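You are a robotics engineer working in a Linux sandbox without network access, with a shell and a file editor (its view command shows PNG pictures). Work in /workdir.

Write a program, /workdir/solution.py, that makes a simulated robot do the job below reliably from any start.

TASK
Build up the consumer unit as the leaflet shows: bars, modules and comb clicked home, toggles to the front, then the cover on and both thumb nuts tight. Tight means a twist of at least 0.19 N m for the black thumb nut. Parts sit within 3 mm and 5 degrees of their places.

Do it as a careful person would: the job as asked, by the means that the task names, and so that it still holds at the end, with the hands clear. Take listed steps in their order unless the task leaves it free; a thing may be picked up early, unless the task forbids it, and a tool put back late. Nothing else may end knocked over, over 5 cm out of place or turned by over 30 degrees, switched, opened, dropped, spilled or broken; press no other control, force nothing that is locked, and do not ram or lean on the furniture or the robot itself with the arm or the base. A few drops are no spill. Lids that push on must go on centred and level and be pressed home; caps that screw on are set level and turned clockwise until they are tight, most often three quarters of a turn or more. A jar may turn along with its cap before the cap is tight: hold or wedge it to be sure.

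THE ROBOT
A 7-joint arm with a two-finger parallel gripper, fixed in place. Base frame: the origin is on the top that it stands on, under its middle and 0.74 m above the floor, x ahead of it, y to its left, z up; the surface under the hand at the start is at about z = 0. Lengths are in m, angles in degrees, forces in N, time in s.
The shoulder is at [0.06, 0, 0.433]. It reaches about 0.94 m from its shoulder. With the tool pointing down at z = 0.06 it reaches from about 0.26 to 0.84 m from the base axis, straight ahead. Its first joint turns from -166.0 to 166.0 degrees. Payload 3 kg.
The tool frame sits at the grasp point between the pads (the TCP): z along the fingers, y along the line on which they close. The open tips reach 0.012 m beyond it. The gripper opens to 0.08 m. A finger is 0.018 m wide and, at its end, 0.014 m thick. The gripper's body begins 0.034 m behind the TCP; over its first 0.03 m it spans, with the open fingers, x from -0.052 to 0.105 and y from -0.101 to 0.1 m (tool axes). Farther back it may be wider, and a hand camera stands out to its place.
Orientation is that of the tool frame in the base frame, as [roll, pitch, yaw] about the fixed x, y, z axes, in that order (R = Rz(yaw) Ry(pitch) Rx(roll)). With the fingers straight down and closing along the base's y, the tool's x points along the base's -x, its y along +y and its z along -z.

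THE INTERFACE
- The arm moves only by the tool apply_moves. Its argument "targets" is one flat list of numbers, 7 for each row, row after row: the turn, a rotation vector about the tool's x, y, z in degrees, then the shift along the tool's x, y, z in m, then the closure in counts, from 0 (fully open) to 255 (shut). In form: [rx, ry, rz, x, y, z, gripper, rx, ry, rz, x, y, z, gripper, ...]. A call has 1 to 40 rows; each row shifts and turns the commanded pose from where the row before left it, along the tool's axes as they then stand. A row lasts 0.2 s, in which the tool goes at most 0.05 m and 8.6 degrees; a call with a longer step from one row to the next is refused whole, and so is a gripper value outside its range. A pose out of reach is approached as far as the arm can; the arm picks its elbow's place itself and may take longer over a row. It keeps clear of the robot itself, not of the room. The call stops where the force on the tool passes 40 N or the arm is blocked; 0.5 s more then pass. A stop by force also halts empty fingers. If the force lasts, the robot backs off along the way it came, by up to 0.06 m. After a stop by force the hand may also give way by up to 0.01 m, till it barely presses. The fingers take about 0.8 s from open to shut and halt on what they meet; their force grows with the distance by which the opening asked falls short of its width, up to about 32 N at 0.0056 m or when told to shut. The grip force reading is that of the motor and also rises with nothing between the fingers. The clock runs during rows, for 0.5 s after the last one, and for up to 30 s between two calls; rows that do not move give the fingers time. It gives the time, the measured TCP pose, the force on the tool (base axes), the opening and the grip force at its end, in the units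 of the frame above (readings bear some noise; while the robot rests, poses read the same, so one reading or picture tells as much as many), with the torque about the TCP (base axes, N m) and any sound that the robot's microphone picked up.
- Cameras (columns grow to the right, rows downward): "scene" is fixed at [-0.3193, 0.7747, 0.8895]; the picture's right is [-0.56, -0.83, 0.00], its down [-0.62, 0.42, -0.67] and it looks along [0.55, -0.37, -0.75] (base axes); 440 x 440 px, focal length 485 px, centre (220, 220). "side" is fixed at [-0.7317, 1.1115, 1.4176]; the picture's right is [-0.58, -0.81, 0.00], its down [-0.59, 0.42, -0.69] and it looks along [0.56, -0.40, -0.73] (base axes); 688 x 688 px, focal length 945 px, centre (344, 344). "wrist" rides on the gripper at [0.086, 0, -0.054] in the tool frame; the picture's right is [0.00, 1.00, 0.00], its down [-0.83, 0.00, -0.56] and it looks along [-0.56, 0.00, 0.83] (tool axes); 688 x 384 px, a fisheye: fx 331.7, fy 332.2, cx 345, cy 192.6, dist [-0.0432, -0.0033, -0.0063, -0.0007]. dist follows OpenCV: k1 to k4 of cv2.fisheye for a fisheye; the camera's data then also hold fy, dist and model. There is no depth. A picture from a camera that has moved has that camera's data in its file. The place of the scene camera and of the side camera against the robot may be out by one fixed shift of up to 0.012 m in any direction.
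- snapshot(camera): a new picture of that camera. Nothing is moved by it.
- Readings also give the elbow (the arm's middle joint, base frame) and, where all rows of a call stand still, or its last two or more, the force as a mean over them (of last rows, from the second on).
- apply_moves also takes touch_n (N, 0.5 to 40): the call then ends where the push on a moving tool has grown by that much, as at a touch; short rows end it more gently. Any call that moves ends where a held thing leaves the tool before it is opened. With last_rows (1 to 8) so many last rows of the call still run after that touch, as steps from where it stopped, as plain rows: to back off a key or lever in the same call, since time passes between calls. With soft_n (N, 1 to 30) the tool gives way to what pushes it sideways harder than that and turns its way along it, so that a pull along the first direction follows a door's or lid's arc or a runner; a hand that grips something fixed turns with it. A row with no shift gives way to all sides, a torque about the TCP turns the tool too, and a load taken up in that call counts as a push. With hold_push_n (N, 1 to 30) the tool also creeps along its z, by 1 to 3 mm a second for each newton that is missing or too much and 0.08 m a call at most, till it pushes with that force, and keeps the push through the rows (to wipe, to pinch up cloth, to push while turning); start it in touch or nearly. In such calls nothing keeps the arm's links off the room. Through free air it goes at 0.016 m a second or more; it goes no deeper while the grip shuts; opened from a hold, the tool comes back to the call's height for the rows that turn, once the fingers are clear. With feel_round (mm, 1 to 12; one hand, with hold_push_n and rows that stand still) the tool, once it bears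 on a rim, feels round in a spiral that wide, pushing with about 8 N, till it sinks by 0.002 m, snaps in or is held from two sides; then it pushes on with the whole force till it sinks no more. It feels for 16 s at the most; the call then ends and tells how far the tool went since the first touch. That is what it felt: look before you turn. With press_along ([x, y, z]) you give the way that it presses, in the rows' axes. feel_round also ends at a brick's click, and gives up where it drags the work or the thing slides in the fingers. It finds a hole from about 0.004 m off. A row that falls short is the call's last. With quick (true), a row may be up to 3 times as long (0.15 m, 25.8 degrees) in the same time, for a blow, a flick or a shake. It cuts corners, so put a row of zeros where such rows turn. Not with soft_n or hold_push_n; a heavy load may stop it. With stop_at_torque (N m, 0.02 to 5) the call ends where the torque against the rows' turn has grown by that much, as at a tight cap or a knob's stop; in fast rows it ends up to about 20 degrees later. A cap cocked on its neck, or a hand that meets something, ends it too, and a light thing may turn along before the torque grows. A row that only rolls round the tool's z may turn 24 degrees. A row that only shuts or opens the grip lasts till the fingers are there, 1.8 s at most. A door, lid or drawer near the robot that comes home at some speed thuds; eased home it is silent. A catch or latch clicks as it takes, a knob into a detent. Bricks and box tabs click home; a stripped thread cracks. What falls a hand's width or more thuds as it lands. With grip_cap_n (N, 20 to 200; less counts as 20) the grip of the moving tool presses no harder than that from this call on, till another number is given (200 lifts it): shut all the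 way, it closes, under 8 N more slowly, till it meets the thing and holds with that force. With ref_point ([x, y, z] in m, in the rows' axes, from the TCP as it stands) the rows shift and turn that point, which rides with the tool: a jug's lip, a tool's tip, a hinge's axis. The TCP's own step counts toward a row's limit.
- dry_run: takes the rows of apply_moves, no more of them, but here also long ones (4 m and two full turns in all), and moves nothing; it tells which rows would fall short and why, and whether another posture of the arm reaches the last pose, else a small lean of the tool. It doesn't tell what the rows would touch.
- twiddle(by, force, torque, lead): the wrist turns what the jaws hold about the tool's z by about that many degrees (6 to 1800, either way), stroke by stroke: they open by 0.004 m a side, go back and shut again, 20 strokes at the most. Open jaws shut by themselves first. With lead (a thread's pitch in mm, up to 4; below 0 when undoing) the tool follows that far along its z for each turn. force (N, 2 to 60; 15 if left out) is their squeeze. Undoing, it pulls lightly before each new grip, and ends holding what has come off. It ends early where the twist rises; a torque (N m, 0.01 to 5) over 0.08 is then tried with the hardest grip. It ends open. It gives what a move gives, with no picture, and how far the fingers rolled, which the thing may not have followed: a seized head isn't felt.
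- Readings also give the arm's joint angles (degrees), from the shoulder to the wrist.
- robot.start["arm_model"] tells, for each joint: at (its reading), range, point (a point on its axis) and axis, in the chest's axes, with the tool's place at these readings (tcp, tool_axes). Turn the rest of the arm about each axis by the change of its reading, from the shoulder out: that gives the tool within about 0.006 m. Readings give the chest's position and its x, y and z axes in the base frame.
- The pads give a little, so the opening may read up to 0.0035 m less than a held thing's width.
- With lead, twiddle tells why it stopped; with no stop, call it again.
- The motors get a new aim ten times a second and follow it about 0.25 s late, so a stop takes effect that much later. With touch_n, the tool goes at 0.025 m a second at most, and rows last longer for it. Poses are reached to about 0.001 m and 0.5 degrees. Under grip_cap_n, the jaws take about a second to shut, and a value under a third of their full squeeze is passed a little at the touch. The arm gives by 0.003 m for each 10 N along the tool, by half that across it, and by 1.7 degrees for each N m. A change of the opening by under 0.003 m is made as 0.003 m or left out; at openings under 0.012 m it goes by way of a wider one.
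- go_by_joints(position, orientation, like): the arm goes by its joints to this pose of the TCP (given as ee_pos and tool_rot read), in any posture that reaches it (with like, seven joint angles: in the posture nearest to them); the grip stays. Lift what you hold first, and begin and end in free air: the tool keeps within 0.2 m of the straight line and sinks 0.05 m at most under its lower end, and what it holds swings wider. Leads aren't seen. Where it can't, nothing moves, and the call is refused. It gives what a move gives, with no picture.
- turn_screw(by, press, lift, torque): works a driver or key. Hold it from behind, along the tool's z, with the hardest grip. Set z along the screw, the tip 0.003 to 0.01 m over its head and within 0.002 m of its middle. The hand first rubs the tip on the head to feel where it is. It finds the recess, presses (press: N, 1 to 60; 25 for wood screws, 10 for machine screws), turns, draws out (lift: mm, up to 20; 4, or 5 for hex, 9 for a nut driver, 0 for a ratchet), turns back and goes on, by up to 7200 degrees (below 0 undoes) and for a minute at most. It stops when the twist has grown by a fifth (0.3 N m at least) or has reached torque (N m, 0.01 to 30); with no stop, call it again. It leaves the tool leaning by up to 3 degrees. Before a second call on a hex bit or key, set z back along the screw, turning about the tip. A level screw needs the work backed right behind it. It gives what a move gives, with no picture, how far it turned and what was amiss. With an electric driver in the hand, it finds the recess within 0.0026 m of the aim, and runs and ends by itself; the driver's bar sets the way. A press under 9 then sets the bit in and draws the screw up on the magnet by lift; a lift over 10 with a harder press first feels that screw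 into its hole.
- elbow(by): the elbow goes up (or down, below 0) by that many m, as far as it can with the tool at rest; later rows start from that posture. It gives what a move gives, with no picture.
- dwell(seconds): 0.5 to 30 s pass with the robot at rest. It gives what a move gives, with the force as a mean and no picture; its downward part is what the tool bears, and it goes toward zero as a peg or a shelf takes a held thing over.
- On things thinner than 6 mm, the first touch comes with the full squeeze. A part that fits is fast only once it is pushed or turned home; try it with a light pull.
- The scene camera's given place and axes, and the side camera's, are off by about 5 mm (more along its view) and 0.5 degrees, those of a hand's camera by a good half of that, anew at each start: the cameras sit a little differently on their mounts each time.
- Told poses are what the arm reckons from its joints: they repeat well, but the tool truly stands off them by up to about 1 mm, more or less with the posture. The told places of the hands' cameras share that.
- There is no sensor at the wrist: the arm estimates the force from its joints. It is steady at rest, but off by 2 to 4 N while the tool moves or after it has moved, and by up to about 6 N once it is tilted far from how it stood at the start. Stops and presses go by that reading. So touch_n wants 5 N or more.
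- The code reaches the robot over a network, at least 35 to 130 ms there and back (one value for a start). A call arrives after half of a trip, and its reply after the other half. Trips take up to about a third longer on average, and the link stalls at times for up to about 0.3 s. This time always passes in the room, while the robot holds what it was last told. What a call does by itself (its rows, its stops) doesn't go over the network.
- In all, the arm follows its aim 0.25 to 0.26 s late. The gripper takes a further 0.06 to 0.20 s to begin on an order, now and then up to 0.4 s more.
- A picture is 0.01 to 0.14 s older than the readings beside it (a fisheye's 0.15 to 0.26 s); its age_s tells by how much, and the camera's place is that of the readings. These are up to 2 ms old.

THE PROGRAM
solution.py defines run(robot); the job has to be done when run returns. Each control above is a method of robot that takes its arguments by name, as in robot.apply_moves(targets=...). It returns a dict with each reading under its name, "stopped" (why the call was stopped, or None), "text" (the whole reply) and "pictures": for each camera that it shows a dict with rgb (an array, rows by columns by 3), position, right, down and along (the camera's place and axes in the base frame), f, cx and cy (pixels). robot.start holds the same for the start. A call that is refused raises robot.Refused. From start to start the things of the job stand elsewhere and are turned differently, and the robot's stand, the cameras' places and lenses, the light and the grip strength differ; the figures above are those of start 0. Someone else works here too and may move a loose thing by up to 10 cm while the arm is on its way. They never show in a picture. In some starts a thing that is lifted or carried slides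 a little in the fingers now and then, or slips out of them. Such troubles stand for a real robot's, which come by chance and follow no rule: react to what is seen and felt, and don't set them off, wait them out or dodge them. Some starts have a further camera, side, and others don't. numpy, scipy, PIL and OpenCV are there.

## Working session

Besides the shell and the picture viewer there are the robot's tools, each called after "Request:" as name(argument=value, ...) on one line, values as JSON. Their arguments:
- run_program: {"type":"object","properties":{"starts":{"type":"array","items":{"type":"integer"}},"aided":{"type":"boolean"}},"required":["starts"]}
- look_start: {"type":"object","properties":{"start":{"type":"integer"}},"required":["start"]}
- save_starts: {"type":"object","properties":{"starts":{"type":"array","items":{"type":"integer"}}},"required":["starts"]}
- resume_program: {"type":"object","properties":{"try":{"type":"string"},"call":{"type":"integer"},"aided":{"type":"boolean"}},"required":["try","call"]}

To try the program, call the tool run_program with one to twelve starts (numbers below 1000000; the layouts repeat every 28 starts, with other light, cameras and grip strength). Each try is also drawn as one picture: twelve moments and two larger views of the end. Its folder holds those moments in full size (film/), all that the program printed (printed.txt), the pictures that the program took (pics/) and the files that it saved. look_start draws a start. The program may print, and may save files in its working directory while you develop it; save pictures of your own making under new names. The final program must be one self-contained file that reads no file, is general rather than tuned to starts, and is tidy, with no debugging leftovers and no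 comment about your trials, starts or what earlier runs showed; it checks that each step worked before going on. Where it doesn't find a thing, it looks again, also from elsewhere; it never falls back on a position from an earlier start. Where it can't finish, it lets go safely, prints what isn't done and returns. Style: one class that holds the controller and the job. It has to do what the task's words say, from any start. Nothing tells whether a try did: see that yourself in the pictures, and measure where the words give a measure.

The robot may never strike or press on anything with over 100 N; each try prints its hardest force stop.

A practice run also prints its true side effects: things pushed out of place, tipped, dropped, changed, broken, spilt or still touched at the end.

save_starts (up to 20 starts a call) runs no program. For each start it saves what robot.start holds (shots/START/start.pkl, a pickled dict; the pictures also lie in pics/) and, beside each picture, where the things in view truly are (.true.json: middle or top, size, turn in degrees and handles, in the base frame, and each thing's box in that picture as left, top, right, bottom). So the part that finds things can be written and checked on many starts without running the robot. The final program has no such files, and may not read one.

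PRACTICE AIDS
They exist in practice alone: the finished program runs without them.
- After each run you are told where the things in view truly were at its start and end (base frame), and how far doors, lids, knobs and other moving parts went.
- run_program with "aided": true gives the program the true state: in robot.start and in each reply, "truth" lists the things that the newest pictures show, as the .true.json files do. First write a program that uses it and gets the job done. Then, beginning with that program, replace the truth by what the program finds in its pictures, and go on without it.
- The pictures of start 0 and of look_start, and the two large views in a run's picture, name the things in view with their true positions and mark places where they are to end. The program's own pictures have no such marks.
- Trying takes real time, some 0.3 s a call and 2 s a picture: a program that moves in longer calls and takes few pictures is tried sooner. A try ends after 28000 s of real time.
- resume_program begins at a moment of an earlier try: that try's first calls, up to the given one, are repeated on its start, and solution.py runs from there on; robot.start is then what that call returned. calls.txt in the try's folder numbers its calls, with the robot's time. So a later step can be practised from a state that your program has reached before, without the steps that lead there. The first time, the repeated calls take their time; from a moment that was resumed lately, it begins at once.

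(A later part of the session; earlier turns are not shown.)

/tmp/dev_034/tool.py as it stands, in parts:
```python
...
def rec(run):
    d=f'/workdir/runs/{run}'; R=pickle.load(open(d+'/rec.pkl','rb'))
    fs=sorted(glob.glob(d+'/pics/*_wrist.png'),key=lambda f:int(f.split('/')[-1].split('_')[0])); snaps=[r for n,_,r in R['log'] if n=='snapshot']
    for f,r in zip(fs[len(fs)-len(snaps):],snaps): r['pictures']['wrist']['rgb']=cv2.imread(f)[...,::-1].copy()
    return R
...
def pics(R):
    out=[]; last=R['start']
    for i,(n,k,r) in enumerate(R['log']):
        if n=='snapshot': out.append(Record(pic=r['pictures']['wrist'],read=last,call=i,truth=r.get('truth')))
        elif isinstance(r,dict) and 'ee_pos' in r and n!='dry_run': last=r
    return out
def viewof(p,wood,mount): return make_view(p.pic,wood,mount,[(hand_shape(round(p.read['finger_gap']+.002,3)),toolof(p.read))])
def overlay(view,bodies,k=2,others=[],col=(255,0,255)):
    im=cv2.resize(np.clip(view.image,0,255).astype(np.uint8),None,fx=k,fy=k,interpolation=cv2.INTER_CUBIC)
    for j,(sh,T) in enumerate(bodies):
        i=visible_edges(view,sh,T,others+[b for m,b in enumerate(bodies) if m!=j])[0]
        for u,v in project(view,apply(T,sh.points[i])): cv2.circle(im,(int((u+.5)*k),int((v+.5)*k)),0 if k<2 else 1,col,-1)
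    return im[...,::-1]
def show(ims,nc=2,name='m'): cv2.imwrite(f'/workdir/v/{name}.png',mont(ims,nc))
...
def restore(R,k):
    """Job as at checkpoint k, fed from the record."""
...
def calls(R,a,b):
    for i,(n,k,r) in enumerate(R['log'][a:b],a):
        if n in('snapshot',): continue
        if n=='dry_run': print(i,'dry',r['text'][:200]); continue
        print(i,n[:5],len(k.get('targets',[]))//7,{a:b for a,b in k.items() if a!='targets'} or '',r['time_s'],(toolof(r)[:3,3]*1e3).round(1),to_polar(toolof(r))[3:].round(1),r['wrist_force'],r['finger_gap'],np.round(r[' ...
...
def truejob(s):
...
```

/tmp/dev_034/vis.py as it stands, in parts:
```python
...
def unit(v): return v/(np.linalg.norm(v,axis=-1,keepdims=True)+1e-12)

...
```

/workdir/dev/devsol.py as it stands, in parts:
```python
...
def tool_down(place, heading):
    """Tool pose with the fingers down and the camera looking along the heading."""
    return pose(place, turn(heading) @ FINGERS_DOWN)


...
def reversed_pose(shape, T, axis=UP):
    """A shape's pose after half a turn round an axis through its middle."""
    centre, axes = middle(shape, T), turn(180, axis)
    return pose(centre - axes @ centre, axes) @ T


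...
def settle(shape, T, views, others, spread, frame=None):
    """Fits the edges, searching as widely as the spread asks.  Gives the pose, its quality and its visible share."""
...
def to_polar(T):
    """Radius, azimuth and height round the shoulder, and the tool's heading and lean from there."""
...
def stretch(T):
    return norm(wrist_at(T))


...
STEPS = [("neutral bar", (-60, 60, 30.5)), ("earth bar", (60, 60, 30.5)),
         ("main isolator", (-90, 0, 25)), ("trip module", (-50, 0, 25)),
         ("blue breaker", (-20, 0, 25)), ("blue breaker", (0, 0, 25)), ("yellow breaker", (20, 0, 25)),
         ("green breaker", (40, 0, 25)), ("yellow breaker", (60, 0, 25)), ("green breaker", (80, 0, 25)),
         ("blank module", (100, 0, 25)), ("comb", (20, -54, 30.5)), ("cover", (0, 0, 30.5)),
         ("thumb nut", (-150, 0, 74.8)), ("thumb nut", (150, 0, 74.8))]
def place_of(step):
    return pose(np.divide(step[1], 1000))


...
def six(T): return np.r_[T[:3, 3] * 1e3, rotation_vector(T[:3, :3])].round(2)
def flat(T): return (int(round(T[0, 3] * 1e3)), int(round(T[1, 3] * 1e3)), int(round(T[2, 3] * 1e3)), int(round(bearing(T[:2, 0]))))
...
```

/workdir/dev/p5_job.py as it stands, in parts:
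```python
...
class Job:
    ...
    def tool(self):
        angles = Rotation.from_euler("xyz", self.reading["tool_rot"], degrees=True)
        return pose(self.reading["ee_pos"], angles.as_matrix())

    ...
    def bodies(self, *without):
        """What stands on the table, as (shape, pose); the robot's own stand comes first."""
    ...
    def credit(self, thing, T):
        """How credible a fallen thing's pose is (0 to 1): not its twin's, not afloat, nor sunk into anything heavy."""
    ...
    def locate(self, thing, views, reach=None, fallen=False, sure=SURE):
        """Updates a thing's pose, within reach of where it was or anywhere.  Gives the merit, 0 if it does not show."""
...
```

View /workdir/runs/034_start56/film.png

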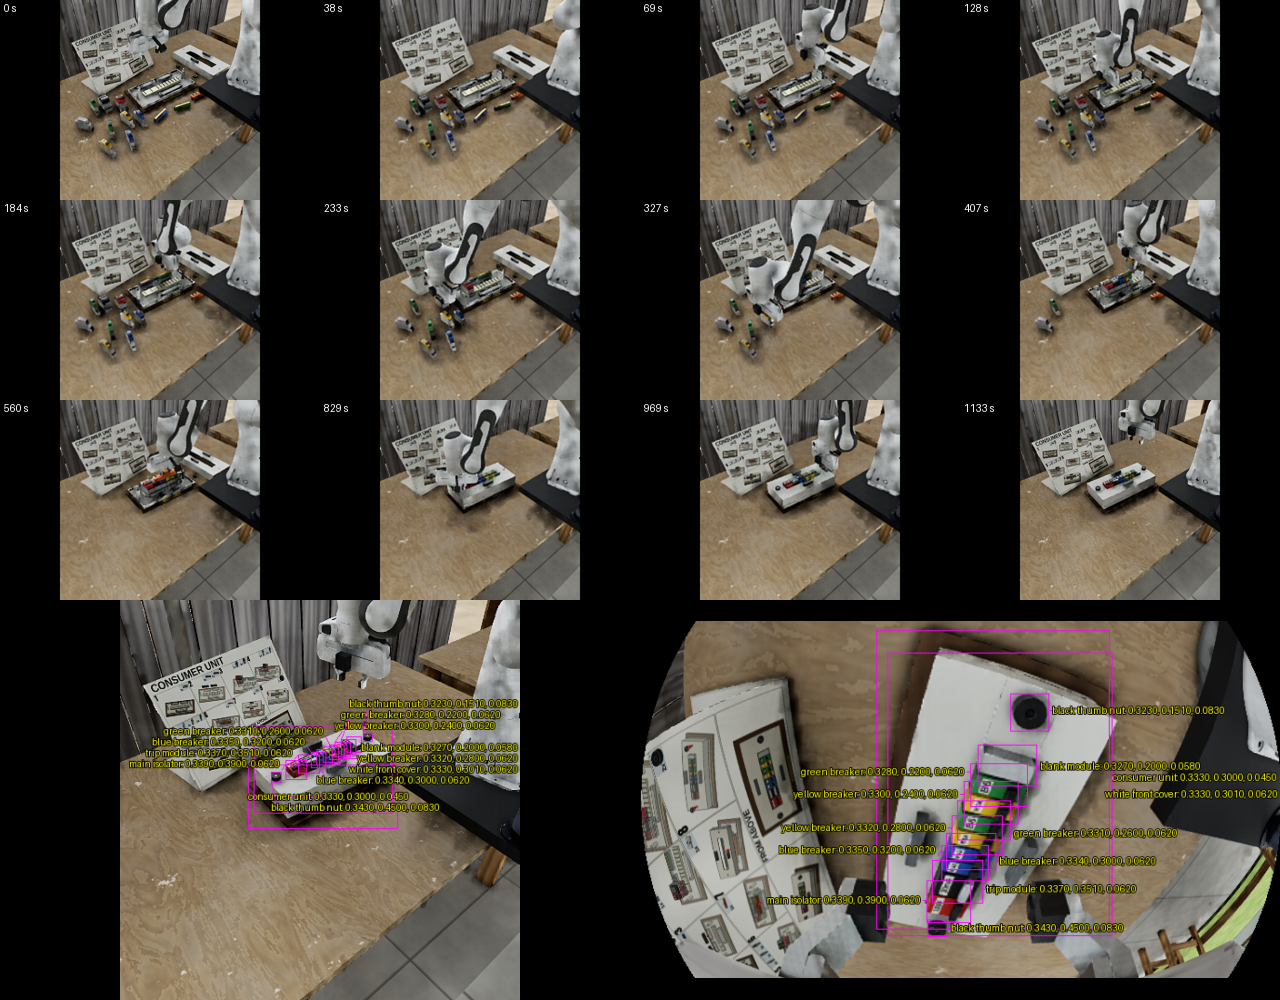

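```bash
cd /workdir && cat > /tmp/u.py <<'E'
exec(open('/workdir/dev/tool.py').read())
for s in range(28):
    job=truejob(s); c=job.cover; S=job.unit.T@place_of(STEPS[-3]); out=[]
    for y in(-.055,.055):
        for h in (180,0):
            G=tool_down([0,y,.059],h); out.append((h,round(to_polar(c.T@G)[3]),round(stretch(c.T@G),2).item(),round(to_polar(S@G)[3])))
    print(s,flat(inv(job.unit.T)@c.T),out)
E
python3 /tmp/u.py
```

```text
0 (348, 65, 0, 95) [(180, 200, 0.3, 32), (0, 20, 0.3, 212), (180, 180, 0.28, 44), (0, 0, 0.28, 224)]
1 (373, -26, 0, 88) [(180, 212, 0.32, 50), (0, 32, 0.32, -130), (180, 194, 0.28, 59), (0, 14, 0.28, -121)]
2 (369, -7, 0, 100) [(180, 217, 0.28, 38), (0, 37, 0.28, 218), (180, 197, 0.24, 50), (0, 17, 0.24, -130)]
3 (384, 86, 0, 85) [(180, 203, 0.38, 46), (0, 23, 0.38, -134), (180, 188, 0.35, 56), (0, 8, 0.35, -124)]
4 (358, 18, 0, 80) [(180, 193, 0.31, 43), (0, 13, 0.31, 223), (180, 174, 0.3, 53), (0, -6, 0.3, -127)]
5 (364, 137, 0, 88) [(180, 194, 0.4, 40), (0, 14, 0.4, 220), (180, 180, 0.39, 50), (0, 0, 0.39, -130)]
6 (411, 39, 0, 114) [(180, -133, 0.32, 35), (0, 47, 0.32, 215), (180, 213, 0.26, 46), (0, 33, 0.26, -134)]
7 (341, 70, 0, 94) [(180, 199, 0.3, 33), (0, 19, 0.3, 213), (180, 180, 0.29, 45), (0, 0, 0.29, -135)]
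8 (392, -31, 0, 83) [(180, 207, 0.31, 47), (0, 27, 0.31, -133), (180, 189, 0.28, 56), (0, 9, 0.28, -124)]
9 (382, -29, 0, 100) [(180, 223, 0.3, 45), (0, 43, 0.3, 225), (180, 206, 0.25, 55), (0, 26, 0.25, -125)]
10 (375, 98, 0, 104) [(180, 208, 0.3, 25), (0, 28, 0.3, 205), (180, 190, 0.27, 38), (0, 10, 0.27, 218)]
11 (374, 28, 0, 78) [(180, 196, 0.34, 48), (0, 16, 0.34, -132), (180, 179, 0.33, 57), (0, -1, 0.33, -123)]
12 (375, 37, 0, 99) [(180, 216, 0.38, 49), (0, 36, 0.38, -131), (180, 202, 0.33, 58), (0, 22, 0.33, -122)]
13 (388, 0, 0, 100) [(180, 217, 0.3, 40), (0, 37, 0.3, 220), (180, 199, 0.26, 50), (0, 19, 0.26, -130)]
14 (366, 91, 0, 96) [(180, 209, 0.39, 45), (0, 29, 0.39, -135), (180, 195, 0.35, 55), (0, 15, 0.35, -125)]
15 (361, 64, 0, 93) [(180, 209, 0.36, 45), (0, 29, 0.36, -135), (180, 193, 0.32, 56), (0, 13, 0.32, -124)]
16 (349, -28, 0, 89) [(180, 206, 0.28, 43), (0, 26, 0.28, 223), (180, 185, 0.25, 54), (0, 5, 0.25, -126)]
17 (400, -34, 0, 95) [(180, 216, 0.34, 50), (0, 36, 0.34, -130), (180, 200, 0.3, 58), (0, 20, 0.3, -122)]
18 (385, -39, 0, 91) [(180, 213, 0.28, 41), (0, 33, 0.28, 221), (180, 193, 0.24, 52), (0, 13, 0.24, -128)]
19 (397, 0, 0, 97) [(180, 218, 0.29, 38), (0, 38, 0.29, 218), (180, 199, 0.25, 49), (0, 19, 0.25, -131)]
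20 (359, 76, 0, 100) [(180, 208, 0.34, 38), (0, 28, 0.34, 218), (180, 192, 0.31, 49), (0, 12, 0.31, -131)]
21 (367, -13, 0, 93) [(180, 209, 0.3, 43), (0, 29, 0.3, 223), (180, 191, 0.27, 53), (0, 11, 0.27, -127)]
22 (355, -20, 0, 99) [(180, 215, 0.28, 41), (0, 35, 0.28, 221), (180, 195, 0.24, 52), (0, 15, 0.24, -128)]
23 (381, 75, 0, 76) [(180, 193, 0.37, 47), (0, 13, 0.37, -133), (180, 178, 0.36, 57), (0, -2, 0.36, -123)]
24 (346, -45, 0, 84) [(180, 204, 0.29, 50), (0, 24, 0.29, -130), (180, 185, 0.27, 59), (0, 5, 0.27, -121)]
25 (378, 77, 0, 86) [(180, 199, 0.36, 42), (0, 19, 0.36, 222), (180, 183, 0.34, 52), (0, 3, 0.34, -128)]
26 (405, 2, 0, 92) [(180, 212, 0.29, 37), (0, 32, 0.29, 217), (180, 193, 0.26, 49), (0, 13, 0.26, -131)]
27 (390, 17, 0, 92) [(180, 205, 0.31, 39), (0, 25, 0.31, 219), (180, 187, 0.29, 49), (0, 7, 0.29, -131)]
```

Request:
run_program(starts=[62,63,64,65,66,68])

```text
start 62: the program ran to its end; ended at 1193 s after 531 calls; force stops 0; side effects: none; picture: runs/035_start62/film.png
truly, at the start (base frame, m): consumer unit middle [0.344, 0.306, 0.045], turned -92.0 degrees; white front cover middle [0.369, -0.106, 0.031], turned 22.0 degrees; main isolator middle [0.424, 0.543, 0.037], turned -92.0 degrees; trip module middle [0.364, 0.622, 0.037], turned -97.0 degrees; blue breaker middle [0.199, 0.523, 0.037], turned -92.0 degrees; blue breaker middle [0.214, 0.668, 0.037], turned -105.0 degrees; yellow breaker middle [0.313, 0.529, 0.037], turned -89.0 degrees; green breaker middle [0.158, 0.619, 0.037], turned -95.0 degrees; yellow breaker middle [0.176, 0.728, 0.037], turned -79.0 degrees; green breaker middle [0.426, 0.684, 0.037], turned -87.0 degrees; blank module middle [0.478, 0.749, 0.033], turned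 -59.0 degrees; blue neutral bar middle [0.138, 0.418, 0.013], turned -56.0 degrees; green earth bar middle [0.213, 0.346, 0.013], turned -88.0 degrees; orange busbar comb middle [0.19, 0.2, 0.02], turned -96.0 degrees; black thumb nut middle [0.319, 0.066, 0.008], turned -74.0 degrees; black thumb nut middle [0.431, 0.077, 0.008], turned -115.0 degrees
truly, at the end (base frame, m): consumer unit middle [0.342, 0.306, 0.045], turned -92.0 degrees; white front cover middle [0.342, 0.307, 0.062], turned 89.0 degrees; main isolator middle [0.344, 0.397, 0.062], turned -92.0 degrees; trip module middle [0.343, 0.357, 0.062], turned -91.0 degrees; blue breaker middle [0.343, 0.326, 0.062], turned -92.0 degrees; blue breaker middle [0.342, 0.306, 0.062], turned -92.0 degrees; yellow breaker middle [0.342, 0.286, 0.062], turned -92.0 degrees; green breaker middle [0.341, 0.266, 0.062], turned -92.0 degrees; yellow breaker middle [0.341, 0.246, 0.062], turned -92.0 degrees; green breaker middle [0.34, 0.226, 0.062], turned -92.0 degrees; blank module middle [0.34, 0.206, 0.058], turned -92.0 degrees; blue neutral bar middle [0.403, 0.364, 0.043], turned -91.0 degrees; green earth bar middle [0.4, 0.245, 0.043], turned -92.0 degrees; orange busbar comb middle [0.295, 0.287, 0.05], turned -92.0 degrees; black thumb nut middle [0.338, 0.156, 0.083], turned -55.0 degrees; black thumb nut middle [0.346, 0.456, 0.083], turned -142.0 degrees
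Setback: the fingers closed to 0 mm on the thumb nut.
The consumer unit is built up.
time 1193.1 calls 531 cpu 90 MB 351

start 63: the program ran to its end; ended at 1191 s after 516 calls; force stops 0; side effects: none; picture: runs/035_start63/film.png
truly, at the start (base frame, m): consumer unit middle [0.334, 0.289, 0.045], turned -93.0 degrees; white front cover middle [0.38, -0.056, 0.031], turned 0.0 degrees; main isolator middle [0.367, 0.532, 0.037], turned -88.0 degrees; trip module middle [0.431, 0.592, 0.037], turned -86.0 degrees; blue breaker middle [0.115, 0.397, 0.037], turned -67.0 degrees; blue breaker middle [0.136, 0.612, 0.037], turned -89.0 degrees; yellow breaker middle [0.232, 0.549, 0.037], turned -63.0 degrees; green breaker middle [0.287, 0.621, 0.037], turned -73.0 degrees; yellow breaker middle [0.144, 0.74, 0.037], turned -88.0 degrees; green breaker middle [0.473, 0.692, 0.037], turned -100.0 degrees; blank module middle [0.306, 0.728, 0.033], turned -89.0 degrees; blue neutral bar middle [0.199, 0.447, 0.013], turned -91.0 degrees; green earth bar middle [0.148, 0.281, 0.013], turned -86.0 degrees; orange busbar comb middle [0.172, 0.138, 0.02], turned -78.0 degrees; black thumb nut middle [0.294, 0.065, 0.008], turned -95.0 degrees; black thumb nut middle [0.448, 0.062, 0.008], turned -99.0 degrees
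truly, at the end (base frame, m): consumer unit middle [0.33, 0.286, 0.045], turned -94.0 degrees; white front cover middle [0.33, 0.285, 0.062], turned 86.0 degrees; main isolator middle [0.336, 0.377, 0.062], turned -94.0 degrees; trip module middle [0.333, 0.337, 0.062], turned -94.0 degrees; blue breaker middle [0.33, 0.286, 0.062], turned -94.0 degrees; blue breaker middle [0.332, 0.306, 0.062], turned -94.0 degrees; yellow breaker middle [0.329, 0.266, 0.062], turned -94.0 degrees; green breaker middle [0.328, 0.246, 0.062], turned -94.0 degrees; yellow breaker middle [0.326, 0.226, 0.062], turned -94.0 degrees; green breaker middle [0.325, 0.206, 0.062], turned -94.0 degrees; blank module middle [0.324, 0.186, 0.058], turned -94.0 degrees; blue neutral bar middle [0.394, 0.342, 0.043], turned -94.0 degrees; green earth bar middle [0.386, 0.222, 0.043], turned 86.0 degrees; orange busbar comb middle [0.282, 0.269, 0.05], turned -94.0 degrees; black thumb nut middle [0.34, 0.436, 0.083], turned 144.0 degrees; black thumb nut middle [0.32, 0.137, 0.083], turned -114.0 degrees
The consumer unit is built up.
time 1191.2 calls 516 cpu 120 MB 354

start 64: the program ran to its end; ended at 1079 s after 473 calls; force stops 0; side effects: none; picture: runs/035_start64/film.png
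truly, at the start (base frame, m): consumer unit middle [0.472, -0.038, 0.045], turned -133.0 degrees; white front cover middle [0.182, -0.304, 0.031], turned -50.0 degrees; main isolator middle [0.657, 0.106, 0.037], turned -127.0 degrees; trip module middle [0.746, 0.103, 0.037], turned -132.0 degrees; blue breaker middle [0.494, 0.246, 0.037], turned -155.0 degrees; blue breaker middle [0.512, 0.311, 0.037], turned -140.0 degrees; yellow breaker middle [0.589, 0.238, 0.037], turned -136.0 degrees; green breaker middle [0.628, 0.298, 0.037], turned -113.0 degrees; yellow breaker middle [0.684, 0.183, 0.037], turned -139.0 degrees; green breaker middle [0.752, 0.194, 0.037], turned -146.0 degrees; blank module middle [0.727, 0.333, 0.033], turned -115.0 degrees; blue neutral bar middle [0.387, 0.222, 0.013], turned -157.0 degrees; green earth bar middle [0.372, 0.131, 0.013], turned -140.0 degrees; orange busbar comb middle [0.274, 0.029, 0.02], turned -114.0 degrees; black thumb nut middle [0.267, -0.178, 0.008], turned -172.0 degrees; black thumb nut middle [0.343, -0.221, 0.008], turned -121.0 degrees
truly, at the end (base frame, m): consumer unit middle [0.472, -0.038, 0.045], turned -133.0 degrees; white front cover middle [0.473, -0.039, 0.062], turned 47.0 degrees; main isolator middle [0.533, 0.028, 0.062], turned -132.0 degrees; trip module middle [0.506, -0.001, 0.062], turned -132.0 degrees; blue breaker middle [0.472, -0.039, 0.062], turned -133.0 degrees; blue breaker middle [0.486, -0.024, 0.062], turned -133.0 degrees; yellow breaker middle [0.459, -0.053, 0.062], turned -133.0 degrees; green breaker middle [0.445, -0.068, 0.062], turned -133.0 degrees; yellow breaker middle [0.432, -0.083, 0.062], turned -133.0 degrees; green breaker middle [0.418, -0.097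, 0.062], turned -133.0 degrees; blank module middle [0.404, -0.112, 0.058], turned -133.0 degrees; blue neutral bar middle [0.556, -0.035, 0.043], turned -133.0 degrees; green earth bar middle [0.475, -0.123, 0.043], turned -133.0 degrees; orange busbar comb middle [0.424, -0.021, 0.05], turned -133.0 degrees; black thumb nut middle [0.37, -0.148, 0.083], turned -162.0 degrees; black thumb nut middle [0.573, 0.072, 0.083], turned -109.0 degrees
Setback: the green breaker is no longer in the hand.
The consumer unit is built up.
time 1078.6 calls 473 cpu 98 MB 364

start 65: the program ran to its end; ended at 1105 s after 477 calls; force stops 0; side effects: none; picture: runs/035_start65/film.png
truly, at the start (base frame, m): consumer unit middle [0.454, -0.029, 0.045], turned -134.0 degrees; white front cover middle [0.168, -0.284, 0.031], turned -34.0 degrees; main isolator middle [0.615, 0.127, 0.037], turned -137.0 degrees; trip module middle [0.698, 0.139, 0.037], turned -115.0 degrees; blue breaker middle [0.502, 0.236, 0.037], turned -143.0 degrees; blue breaker middle [0.549, 0.389, 0.037], turned -125.0 degrees; yellow breaker middle [0.54, 0.258, 0.037], turned -129.0 degrees; green breaker middle [0.596, 0.281, 0.037], turned -144.0 degrees; yellow breaker middle [0.659, 0.31, 0.037], turned -99.0 degrees; green breaker middle [0.734, 0.208, 0.037], turned -117.0 degrees; blank module middle [0.815, 0.246, 0.033], turned -116.0 degrees; blue neutral bar middle [0.437, 0.196, 0.013], turned -110.0 degrees; green earth bar middle [0.278, 0.086, 0.013], turned -116.0 degrees; orange busbar comb middle [0.282, 0.005, 0.02], turned -143.0 degrees; black thumb nut middle [0.208, -0.112, 0.008], turned -133.0 degrees; black thumb nut middle [0.326, -0.222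, 0.008], turned -104.0 degrees
truly, at the end (base frame, m): consumer unit middle [0.454, -0.029, 0.045], turned -134.0 degrees; white front cover middle [0.455, -0.03, 0.062], turned 46.0 degrees; main isolator middle [0.517, 0.036, 0.062], turned -134.0 degrees; trip module middle [0.489, 0.007, 0.062], turned -134.0 degrees; blue breaker middle [0.468, -0.015, 0.062], turned -134.0 degrees; blue breaker middle [0.455, -0.03, 0.062], turned -134.0 degrees; yellow breaker middle [0.441, -0.044, 0.062], turned -134.0 degrees; green breaker middle [0.427, -0.059, 0.062], turned -134.0 degrees; yellow breaker middle [0.413, -0.073, 0.062], turned -134.0 degrees; green breaker middle [0.399, -0.087, 0.062], turned -134.0 degrees; blank module middle [0.386, -0.102, 0.058], turned -134.0 degrees; blue neutral bar middle [0.539, -0.027, 0.043], turned -133.0 degrees; green earth bar middle [0.456, -0.114, 0.043], turned -134.0 degrees; orange busbar comb middle [0.407, -0.012, 0.05], turned -134.0 degrees; black thumb nut middle [0.558, 0.079, 0.083], turned -138.0 degrees; black thumb nut middle [0.351, -0.138, 0.083], turned -120.0 degrees
The consumer unit is built up.
time 1104.8 calls 477 cpu 79 MB 340

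start 66: the program ran to its end; ended at 2849 s after 1267 calls; force stops 0; side effects: none; picture: runs/035_start66/film.png
truly, at the start (base frame, m): consumer unit middle [0.458, 0.091, 0.045], turned -135.0 degrees; white front cover middle [0.262, -0.244, 0.031], turned -31.0 degrees; main isolator middle [0.673, 0.225, 0.037], turned -116.0 degrees; trip module middle [0.721, 0.294, 0.037], turned -137.0 degrees; blue breaker middle [0.537, 0.345, 0.037], turned -119.0 degrees; blue breaker middle [0.662, 0.436, 0.037], turned -139.0 degrees; yellow breaker middle [0.588, 0.376, 0.037], turned -131.0 degrees; green breaker middle [0.516, 0.458, 0.037], turned -105.0 degrees; yellow breaker middle [0.615, 0.538, 0.037], turned -160.0 degrees; green breaker middle [0.774, 0.312, 0.037], turned -133.0 degrees; blank module middle [0.749, 0.434, 0.033], turned -111.0 degrees; blue neutral bar middle [0.39, 0.346, 0.013], turned -125.0 degrees; green earth bar middle [0.401, 0.28, 0.013], turned -131.0 degrees; orange busbar comb middle [0.216, 0.133, 0.02], turned -139.0 degrees; black thumb nut middle [0.181, 0.03, 0.008], turned -132.0 degrees; black thumb nut middle [0.264, -0.025, 0.008], turned -137.0 degrees
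truly, at the end (base frame, m): consumer unit middle [0.435, -0.046, 0.045], turned -117.0 degrees; white front cover middle [0.435, -0.046, 0.062], turned 63.0 degrees; main isolator middle [0.476, 0.035, 0.062], turned -117.0 degrees; trip module middle [0.458, -0.001, 0.062], turned -117.0 degrees; blue breaker middle [0.444, -0.028, 0.062], turned -117.0 degrees; blue breaker middle [0.435, -0.046, 0.062], turned -117.0 degrees; yellow breaker middle [0.426, -0.064, 0.062], turned -117.0 degrees; green breaker middle [0.417, -0.082, 0.062], turned -117.0 degrees; yellow breaker middle [0.408, -0.099, 0.062], turned -117.0 degrees; green breaker middle [0.399, -0.117, 0.062], turned -117.0 degrees; blank module middle [0.389, -0.135, 0.058], turned -117.0 degrees; blue neutral bar middle [0.515, -0.02, 0.043], turned -117.0 degrees; green earth bar middle [0.461, -0.126, 0.043], turned -117.0 degrees; orange busbar comb middle [0.384, -0.042, 0.05], turned -117.0 degrees; black thumb nut middle [0.503, 0.088, 0.083], turned -65.0 degrees; black thumb nut middle [0.366, -0.179, 0.083], turned 152.0 degrees
Setback: the main isolator is no longer in the hand.
Setback: the green breaker is no longer in the hand.
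Setback: the blank module has slid too far in the fingers.
Setback: the hand stopped 1 mm and 66 degrees short.
Setback: the thumb nut is no longer in the hand.
Setback: the thumb nut is no longer in the hand.
Setback: the thumb nut does not stay in sight.
Setback: the thumb nut is no longer in the hand.
Setback: the thumb nut does not stay in sight.
Setback: the thumb nut is no longer in the hand.
Setback: the hand cannot get at the thumb nut.
Setback: the hand cannot get at the thumb nut.
Setback: the thumb nut is nowhere to be seen.
Setback: the hand cannot get at the thumb nut.
Setback: the thumb nut is nowhere to be seen.
Stopped: the thumb nut could not be fitted. Not fitted: thumb nut.
time 2848.9 calls 1267 cpu 527 MB 530

start 68: the program ran to its end; ended at 1755 s after 769 calls; force stops 1, the hardest at 40 N; side effects: none; picture: runs/035_start68/film.png
truly, at the start (base frame, m): consumer unit middle [0.466, -0.059, 0.045], turned -134.0 degrees; white front cover middle [0.232, -0.355, 0.031], turned -35.0 degrees; main isolator middle [0.693, 0.062, 0.037], turned -153.0 degrees; trip module middle [0.749, 0.131, 0.037], turned -129.0 degrees; blue breaker middle [0.597, 0.146, 0.037], turned -152.0 degrees; blue breaker middle [0.487, 0.288, 0.037], turned -160.0 degrees; yellow breaker middle [0.576, 0.23, 0.037], turned -135.0 degrees; green breaker middle [0.606, 0.29, 0.037], turned -166.0 degrees; yellow breaker middle [0.518, 0.35, 0.037], turned -133.0 degrees; green breaker middle [0.676, 0.214, 0.037], turned -116.0 degrees; blank module middle [0.677, 0.341, 0.033], turned -150.0 degrees; blue neutral bar middle [0.349, 0.188, 0.013], turned -112.0 degrees; green earth bar middle [0.396, 0.069, 0.013], turned -147.0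 degrees; orange busbar comb middle [0.241, 0.076, 0.02], turned -134.0 degrees; black thumb nut middle [0.216, -0.117, 0.008], turned -125.0 degrees; black thumb nut middle [0.351, -0.279, 0.008], turned -132.0 degrees
truly, at the end (base frame, m): consumer unit middle [0.467, -0.058, 0.045], turned -134.0 degrees; white front cover middle [0.467, -0.059, 0.062], turned 46.0 degrees; main isolator middle [0.53, 0.006, 0.062], turned -134.0 degrees; trip module middle [0.502, -0.022, 0.062], turned -134.0 degrees; blue breaker middle [0.467, -0.059, 0.062], turned -134.0 degrees; blue breaker middle [0.481, -0.044, 0.062], turned -134.0 degrees; yellow breaker middle [0.453, -0.073, 0.062], turned -134.0 degrees; green breaker middle [0.439, -0.087, 0.062], turned -134.0 degrees; yellow breaker middle [0.425, -0.101, 0.062], turned -134.0 degrees; green breaker middle [0.411, -0.116, 0.062], turned -134.0 degrees; blank module middle [0.397, -0.13, 0.058], turned -134.0 degrees; blue neutral bar middle [0.552, -0.057, 0.043], turned -134.0 degrees; green earth bar middle [0.468, -0.143, 0.043], turned -134.0 degrees; orange busbar comb middle [0.42, -0.04, 0.05], turned -134.0 degrees; black thumb nut middle [0.362, -0.165, 0.083], turned 177.0 degrees; black thumb nut middle [0.572, 0.049, 0.083], turned -161.0 degrees
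Setback: the green breaker is no longer in the hand.
Setback: the hand cannot get at the green breaker.
Setback: the green breaker is no longer in the hand.
Setback: the blank module is no longer in the hand.
Setback: the comb is no longer in the hand.
The consumer unit is built up.
time 1755.1 calls 769 cpu 261 MB 472
```

```bash
cd /workdir && python3 dev/ch.py 035_start66 035_start68 035_start62 035_start63 | cut -c1-1200; grep -nE "^   unit |search unit" runs/035_start66/notes.txt | cut -c1-160; grep -n "66 degrees" -B22 -A6 runs/035_start66/notes.txt | cut -c1-200
```

```text
## 035_start66
main isolator@182: g60/0>seat !is no longer in hand! <p31 0.52 682,220,0 t0 r0> g60/0>seat
green breaker@391: THUD g60/0>seat !is no longer in hand! <p56 0.61 422,487,9 t90 r1> g60/25>z0 g60/0>seat
blank module@577: g60/25>z0 g60/0>seat !has slid too far in fingers! <p83 0.72 370,320,0 t0 r0> g60/0>seat
comb@741: g28/40>z0 g46/0>seat
cover@816: thumb:g41/30>z0 thumb:g41/45>z0 g27/0>seat
thumb nut@1175: g41/0>seat !stopped 1 mm and 66 degrees ! STRAIGHTENING [-38.1, 32.1, 42.5 STRAIGHTENING [-21.1, 26.5, 20.4 <p131 0.21 353,-27,93 t148 r3> g41/18>z0 !is no longer in hand! <p150 0.35 357,-43,91 t126 r3> g41/14>z0 !is no longer in hand! <p155 0.42 360,-63,93 t138 r3> g41/4>seat !does not stay in sight! <p165 0.43 365,-57,74 t7 r3> g41/14>z0 !is no longer in hand! <p171 0.27 378,-101,91 t127 r3> g41/2>seat !does not stay in sight! <p196 0.25 366,-88,81 t71 r3> g41/39>z13 !is no longer in hand! STRAIGHTENING [41.7, 19.8, -61.3 <p218 0.14 330,-218,13 t90 r1> STRAIGHTENING [-34.1, -15.8, -60 !cannot get at ! <p236 0.17 714,-560,13 t90 r1> STRAIGHTENING [-32.5, -16.2, -61 !cannot get at ! <p254 0.13 925,-567,16 t180 r2> !is nowhere to be seen! <p272 0.18 892,-396,13 t90 r1> !cannot get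 at ! <p290 0.12 924,-340,13 t90 r1> !is nowhere to be seen! STOPPED THE THUMB NUT COULD NOT 
## 035_start68
main isolator@329: g60/0>seat STOPPED: STOPPED IN ROW 13: THE 
green breaker@493: g60/0>seat !is no longer in hand! <p74 0.53 618,288,9 t90 r1> !cannot get at ! <p77 0.56 618,288,9 t90 r1> blank:g76/0>z9 g76/5>z9 g60/25>z0 g60/0>seat
green breaker@809: g60/0>seat !is no longer in hand! <p99 0.58 659,218,9 t90 r1> g60/0>z9 g60/40>z0 g60/0>seat
blank module@959: g60/40>z0 THUD g60/0>seat !is no longer in hand! <p114 0.73 447,224,9 t90 r1> g76/0>z9 g60/50>z0 g60/0>seat
comb@1168: g28/35>z0 !comb is no longer in hand! <p127 0.45 363,203,0 t0 r0> g46/0>seat
cover@1267: thumb:g41/30>z0 g27/0>seat
## 035_start62
blank module@465: g33/45>z0 g60/0>seat
comb@564: g46/35>z0 g46/0>seat
thumb nut@892: g41/0>seat !fingers closed to 0 mm on ! <p100 0.57 265,60,0 t0 r0> g41/35>z0 g41/0>seat
## 035_start63
green breaker@508: g60/15>z0 g60/0>seat
comb@602: g46/40>z0 g46/0>seat
cover@676: thumb:g41/5>z0 g27/0>seat
13:  search unit [(0.39, (462, 87, 0, -136), 0, 0), (0.35, (462, 87, 0, 44), 0, 0)]
46:   unit [-0.27 -0.11  0.   -0.    0.    0.03] 0.66
69:   unit [ 0.2   0.19  0.   -0.   -0.    0.02] 0.67
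102:   unit [ 0.13 -0.54 -0.    0.   -0.   -0.18] 0.73
119:   unit [ 0.02  0.05 -0.   -0.   -0.   -0.05] 0.73
136:   unit [-0.36  0.01  0.   -0.   -0.    0.02] 0.75
153:   unit [ 0.3   0.18 -0.   -0.   -0.   -0.02] 0.78
170:   unit [-0.02 -0.01 -0.   -0.   -0.   -0.01] 0.75
208:   unit [-0.37  0.36 -0.   -0.   -0.    0.01] 0.72
225:   unit [ 0.08 -0.26 -0.   -0.   -0.    0.03] 0.73
245:   unit [ 0.6   0.09 -0.   -0.    0.   -0.02] 0.72
268:   unit [-0.18  0.04 -0.   -0.    0.   -0.  ] 0.73
295:   unit [ 0.81  6.93 -0.   -0.   -0.    2.06] 0.66
299:  search unit [(0.54, (462, 85, 0, -133), 0, 0)]
302:   unit [ 0.32  0.3  -0.   -0.    0.   -0.3 ] 0.68
325:   unit [-0.22  0.36  0.    0.   -0.    0.24] 0.7
400:   unit [ 0.35 -0.54  0.   -0.   -0.   -0.07] 0.49
431:   unit [-0.22  0.06  0.   -0.   -0.    0.32] 0.78
468:   unit [ 0.85 -0.35  0.    0.   -0.    0.16] 0.72
461-   call 589 cpu 168
462-  plan thumb nut -0.35 [ 0.36 41.63  0.01 50.03  0.    0.  ] 0.041 seat [ 0.  0. 20.] [ 0.  0. 20.]
463-   [pic 125 ]
464-  search thumb nut [(0.62, (330, 240, 0, 4), 0, 0)]
465-  plan thumb nut -1.35 [ 0.36 41.69  0.01 48.31 -0.    0.  ] 0.041 seat [ 0.  0. 20.] [ 0.  0. 20.]
466-   [pic 126 ]
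467-   in hand [-0.74 -0.21  0.86 -0.02 -1.9  -0.01] 0.62 
468-   unit [ 0.85 -0.35  0.    0.   -0.    0.16] 0.72
469-   [pic 127 ]
470-   in hand [-0.17 -0.06  0.05 -0.06 -0.29 -0.  ] 0.67 
471-   error [-0.25 -0.55 -0.86 -0.2  -0.04 -0.08] 0.56 unit [ 0.23  0.12  0.44  0.04  0.01 -0.02]
472-   [pic 128 ]
473-   in hand [ 0.03  0.17 -0.67 -0.11  0.11  0.01] 0.68 
474-   error [-0.24 -0.3   0.04 -0.26 -0.14 -0.09] 0.31 unit [0.3  0.12 0.37 0.05 0.09 0.  ]
475-   lowered [-0.11 -0.43 13.43 -0.16 -0.14 -0.09] [0.2, 0.6, -0.9] None
476-   stopped: stopped in row 6: it sank and bears again, or is held from two sides; the commanded pose is now the measured o [-2.5, -0.9, 2.4]
477-   felt [ 0.9  -0.06  5.63  0.14  0.06 -0.59] stopped in row 6: it sank and bears again, or is held from two sides; the commanded pose is now the measured one [-2.5, -0.9, 2.4]
478-   rolled 161.1961386089639 [   0.2     2.94    4.93    0.43    6.01 -161.69] None [0.0, 1.4, 17.0]
479-   twiddle None 900.0 [ 0.11  0.88 13.35] [-65.38  -0.57   0.29] 0.0394 [-13.0, 26.8, 20.9, 160.7, 60.6, -11.2, 16.0]
480-   twiddle None 900.0 [-0.99  1.48 14.15] [-67.57  -0.33  -0.25] 0.0382 [-11.6, 25.1, 14.8, 165.4, 33.6, -11.9, 41.1]
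481-   twiddle the twist at the wrist rose to the torque asked for 248.0 [-1.99  2.08 16.25] [213.13   0.05  -0.08] 0.0393 [-18.2, 27.5, 26.5, 159.7, 68.3, -12.8, 89.4]
482-   stopped: ['row 8 (row 8: joint 6, 7 at its end (1 is at the shoulder); short by 0.002 m and 4.0 degrees)'] [-0.2, 0.5, -0.4]
483:SETBACK the hand stopped 1 mm and 66 degrees short
484-== ('thumb nut', (150, 0, 74.8)) 1 1369.0 [-47.2, 43.7, 51.7, 152.1, 86.8, -32.7, 118.9]
485-   call 617 cpu 171
486-straightening [-38.1, 32.1, 42.5, 130.0, 138.7, -32.6, 65.6] [-38.3, 32.2, 42.6, 129.9, 138.7, -32.7, 65.5] (433, -33, 170, -29)
487-   stopped: ['row 4 (row 4: joint 5, 6 at its end (1 is at the shoulder); short by 0.039 m and 1.0 degrees)'] [0.9, 2.2, 0.6]
488-straightened [-21.1, 26.5, 20.4, 123.0, 163.4, -32.7, 40.5] None
489-straightening [-21.1, 26.5, 20.4, 123.0, 163.4, -32.7, 40.5] [-21.1, 26.5, 20.4, 123.0, 163.4, -32.6, 40.6] (456, -35, 195, -29)
```

View /workdir/runs/035_start66/film.png

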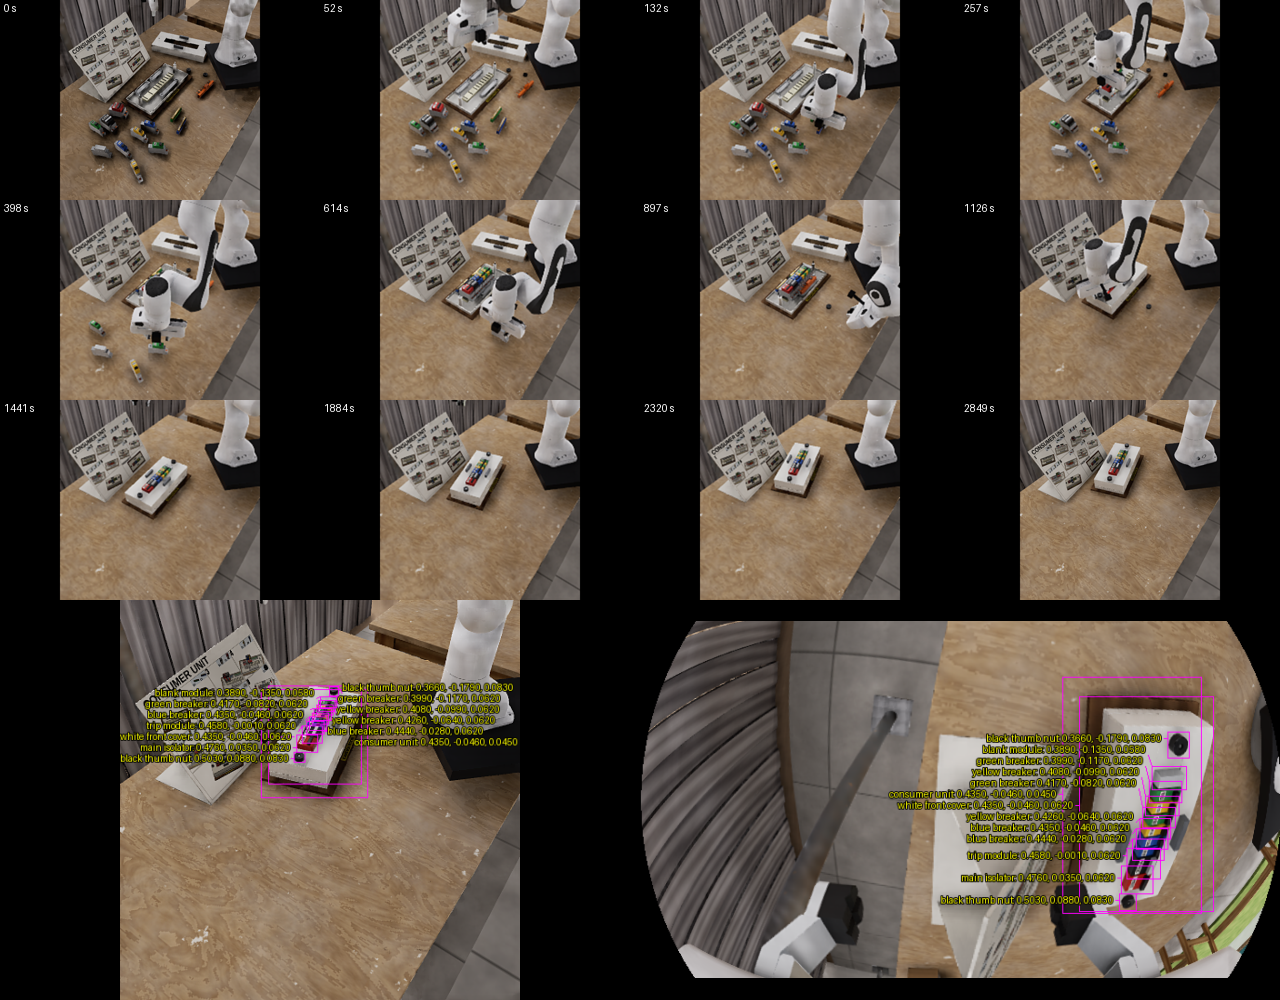

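```bash
cd /workdir && cat > /tmp/u.py <<'E'
exec(open('/workdir/dev/tool.py').read())
R=rec('035_start66'); P=pics(R)
calls(R,603,622)
p=131
k=max(i for i,s in enumerate(R['states']) if s['call']<P[p].call); job=restore(R,k)
views=[viewof(q,job.wood,job.mount) for q in P[p-2:p+1]]
th=job.things[-1]; th.known=False; T0=job.unit.T
S=job.unit.T@place_of(STEPS[-1]); print(flat(S))
ims=[overlay(v,[(job.unit.shape,job.unit.T),(th.shape,S)],1) for v in views[:2]]
job.locate(job.unit,views,.05); print(six(inv(T0)@job.unit.T))
if job.unit.T[:3,0]@T0[:3,0]<0: job.unit.T=reversed_pose(job.unit.shape,job.unit.T)
S=job.unit.T@place_of(STEPS[-1]); print(flat(S))
job.locate(th,views,.2,True)
T,q,vis=settle(th.shape,S,views,job.bodies(th),(2,2,2,2,2,2)); print(flat(T),q,vis,job.credit(th,T))
show(ims)
E
python3 /tmp/u.py | cut -c1-230
```

```text
604 apply 3  1201.8 [358.7 -25.5 108.4] [51.6  1.4 -1.3] [-0.8, 1.0, 0.3] 0.0244 [-13  19   9 169   9 -10 -60]  
606 apply 12 {'touch_n': 6} 1204.2 [358.7 -25.7 101.8] [51.6  1.4 -1.4] [0.2, 0.6, -0.9] 0.0243 [-12  21   8 169   9 -11 -60] stopped in row 6: the force on the tool changed by as much as was asked; the commanded pose now lies on 
607 apply 6 {'hold_push_n': 8, 'feel_round': 3} 1214.9 [359.7 -26.2  94. ] [51.2  1.8 -1.4] [-2.5, -0.9, 2.4] 0.0243 [-14  23   8 168   7 -12 -59] stopped in row 6: it sank and bears again, or is held from two sides; the commanded
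608 apply 25 {'hold_push_n': 6} 1220.5 [359.6 -25.6  93.2] [-110.1    1.6   -1.7] [0.0, 1.4, 17.0] 0.0243 [-33  31  38 159  70 -18  47]  
609 apply 1  1222.3 [359.4 -25.6  93.1] [-110.1    1.8   -1.6] [0.9, -0.2, 0.4] 0.0382 [-33  31  38 159  70 -18  46]  
610 apply 28  1228.5 [359.5 -26.1  91.1] [90.   0.   0.1] [-0.4, -0.5, 0.2] 0.0382 [ -2  23  -6 167 -13 -10 -80]  
611 twidd 0 {'by': 900, 'force': 30, 'torque': 0.3, 'lead': 1.0} 1282.8 [358.6 -25.2  88.3] [-65.4  -0.6   0.3] [1.6, 0.3, -0.5] 0.0394 [-13  27  21 161  61 -11  16]  
612 apply 22  1287.8 [358.8 -25.1  92.1] [89.9  0.2  0.2] [0.6, 0.2, 0.1] 0.0394 [ -3  23  -5 167 -11 -10 -81]  
613 twidd 0 {'by': 900, 'force': 30, 'torque': 0.3, 'lead': 1.0} 1342.1 [357.5 -24.6  89.1] [-67.6  -0.3  -0.2] [0.1, -1.8, 0.1] 0.0382 [-12  25  15 165  34 -12  41]  
614 apply 22  1347.0 [358.7 -26.5  91.3] [90.4 -0.1 -0.2] [-0.9, -0.9, 0.0] 0.0382 [  2  24 -15 165 -34 -11 -64]  
615 twidd 0 {'by': 900, 'force': 30, 'torque': 0.3, 'lead': 1.0} 1366.8 [356.5 -24.   91.2] [213.1   0.1  -0.1] [-2.0, 1.0, -0.3] 0.0393 [-18  28  26 160  68 -13  89] the twist at the wrist rose to the torque asked for 
616 apply 18  1369.0 [359.  -26.4  93.1] [155.6   0.2   0.6] [-0.2, 0.5, -0.4] 0.0393 [-47  44  52 152  87 -33 119]  {'out of reach, approached as far as the arm can': 'row 8 (row 8: joint 6, 7 at its end (1 is at the shoulder); s
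617 apply 1  1370.1 [359.  -26.3  93.1] [155.7   0.2   0.6] [-0.2, 0.4, -0.4] 0.0513 [-47  44  52 152  87 -33 119]  
618 apply 8  1372.3 [433.  -32.  152.8] [155.6   0.2   0.7] [-0.7, 0.4, -0.2] 0.0513 [-40  36  45 131 131 -33  73]  
619 apply 1  1373.1 [433.2 -32.5 170.1] [155.7   0.2   0.5] [-0.2, 0.4, 0.6] 0.0513 [-38  32  42 130 139 -33  66]  
620 apply 1  1373.9 [433.2 -32.6 170.1] [155.7   0.2   0.5] [-0.3, 0.3, 0.7] 0.0513 [-38  32  43 130 139 -33  66]  
621 elbow 0 {'by': 0.3} 1375.0 [433.3 -32.6 170.2] [155.7   0.2   0.5] [0.2, 0.7, 0.6] 0.0513 [-31  30  33 128 149 -30  56]  {'out of reach, approached as far as the arm can': 'row 1'}
(359, -26, 75, -133)
  search unit [(0.62, (460, 85, 0, -133), 0, 0)]
[-0.23 -1.18 -0.    0.    0.   -0.27]
(357, -24, 75, -133)
  search thumb nut [(0.28, (355, -26, 74, -131), 19, 3), (0.2, (353, -27, 93, -127), 148, 3), (0.17, (351, -27, 93, 134), 144, 3)]
(357, -24, 74, -133) 0.6576212200596522 1.0 0.9090144073168664
```

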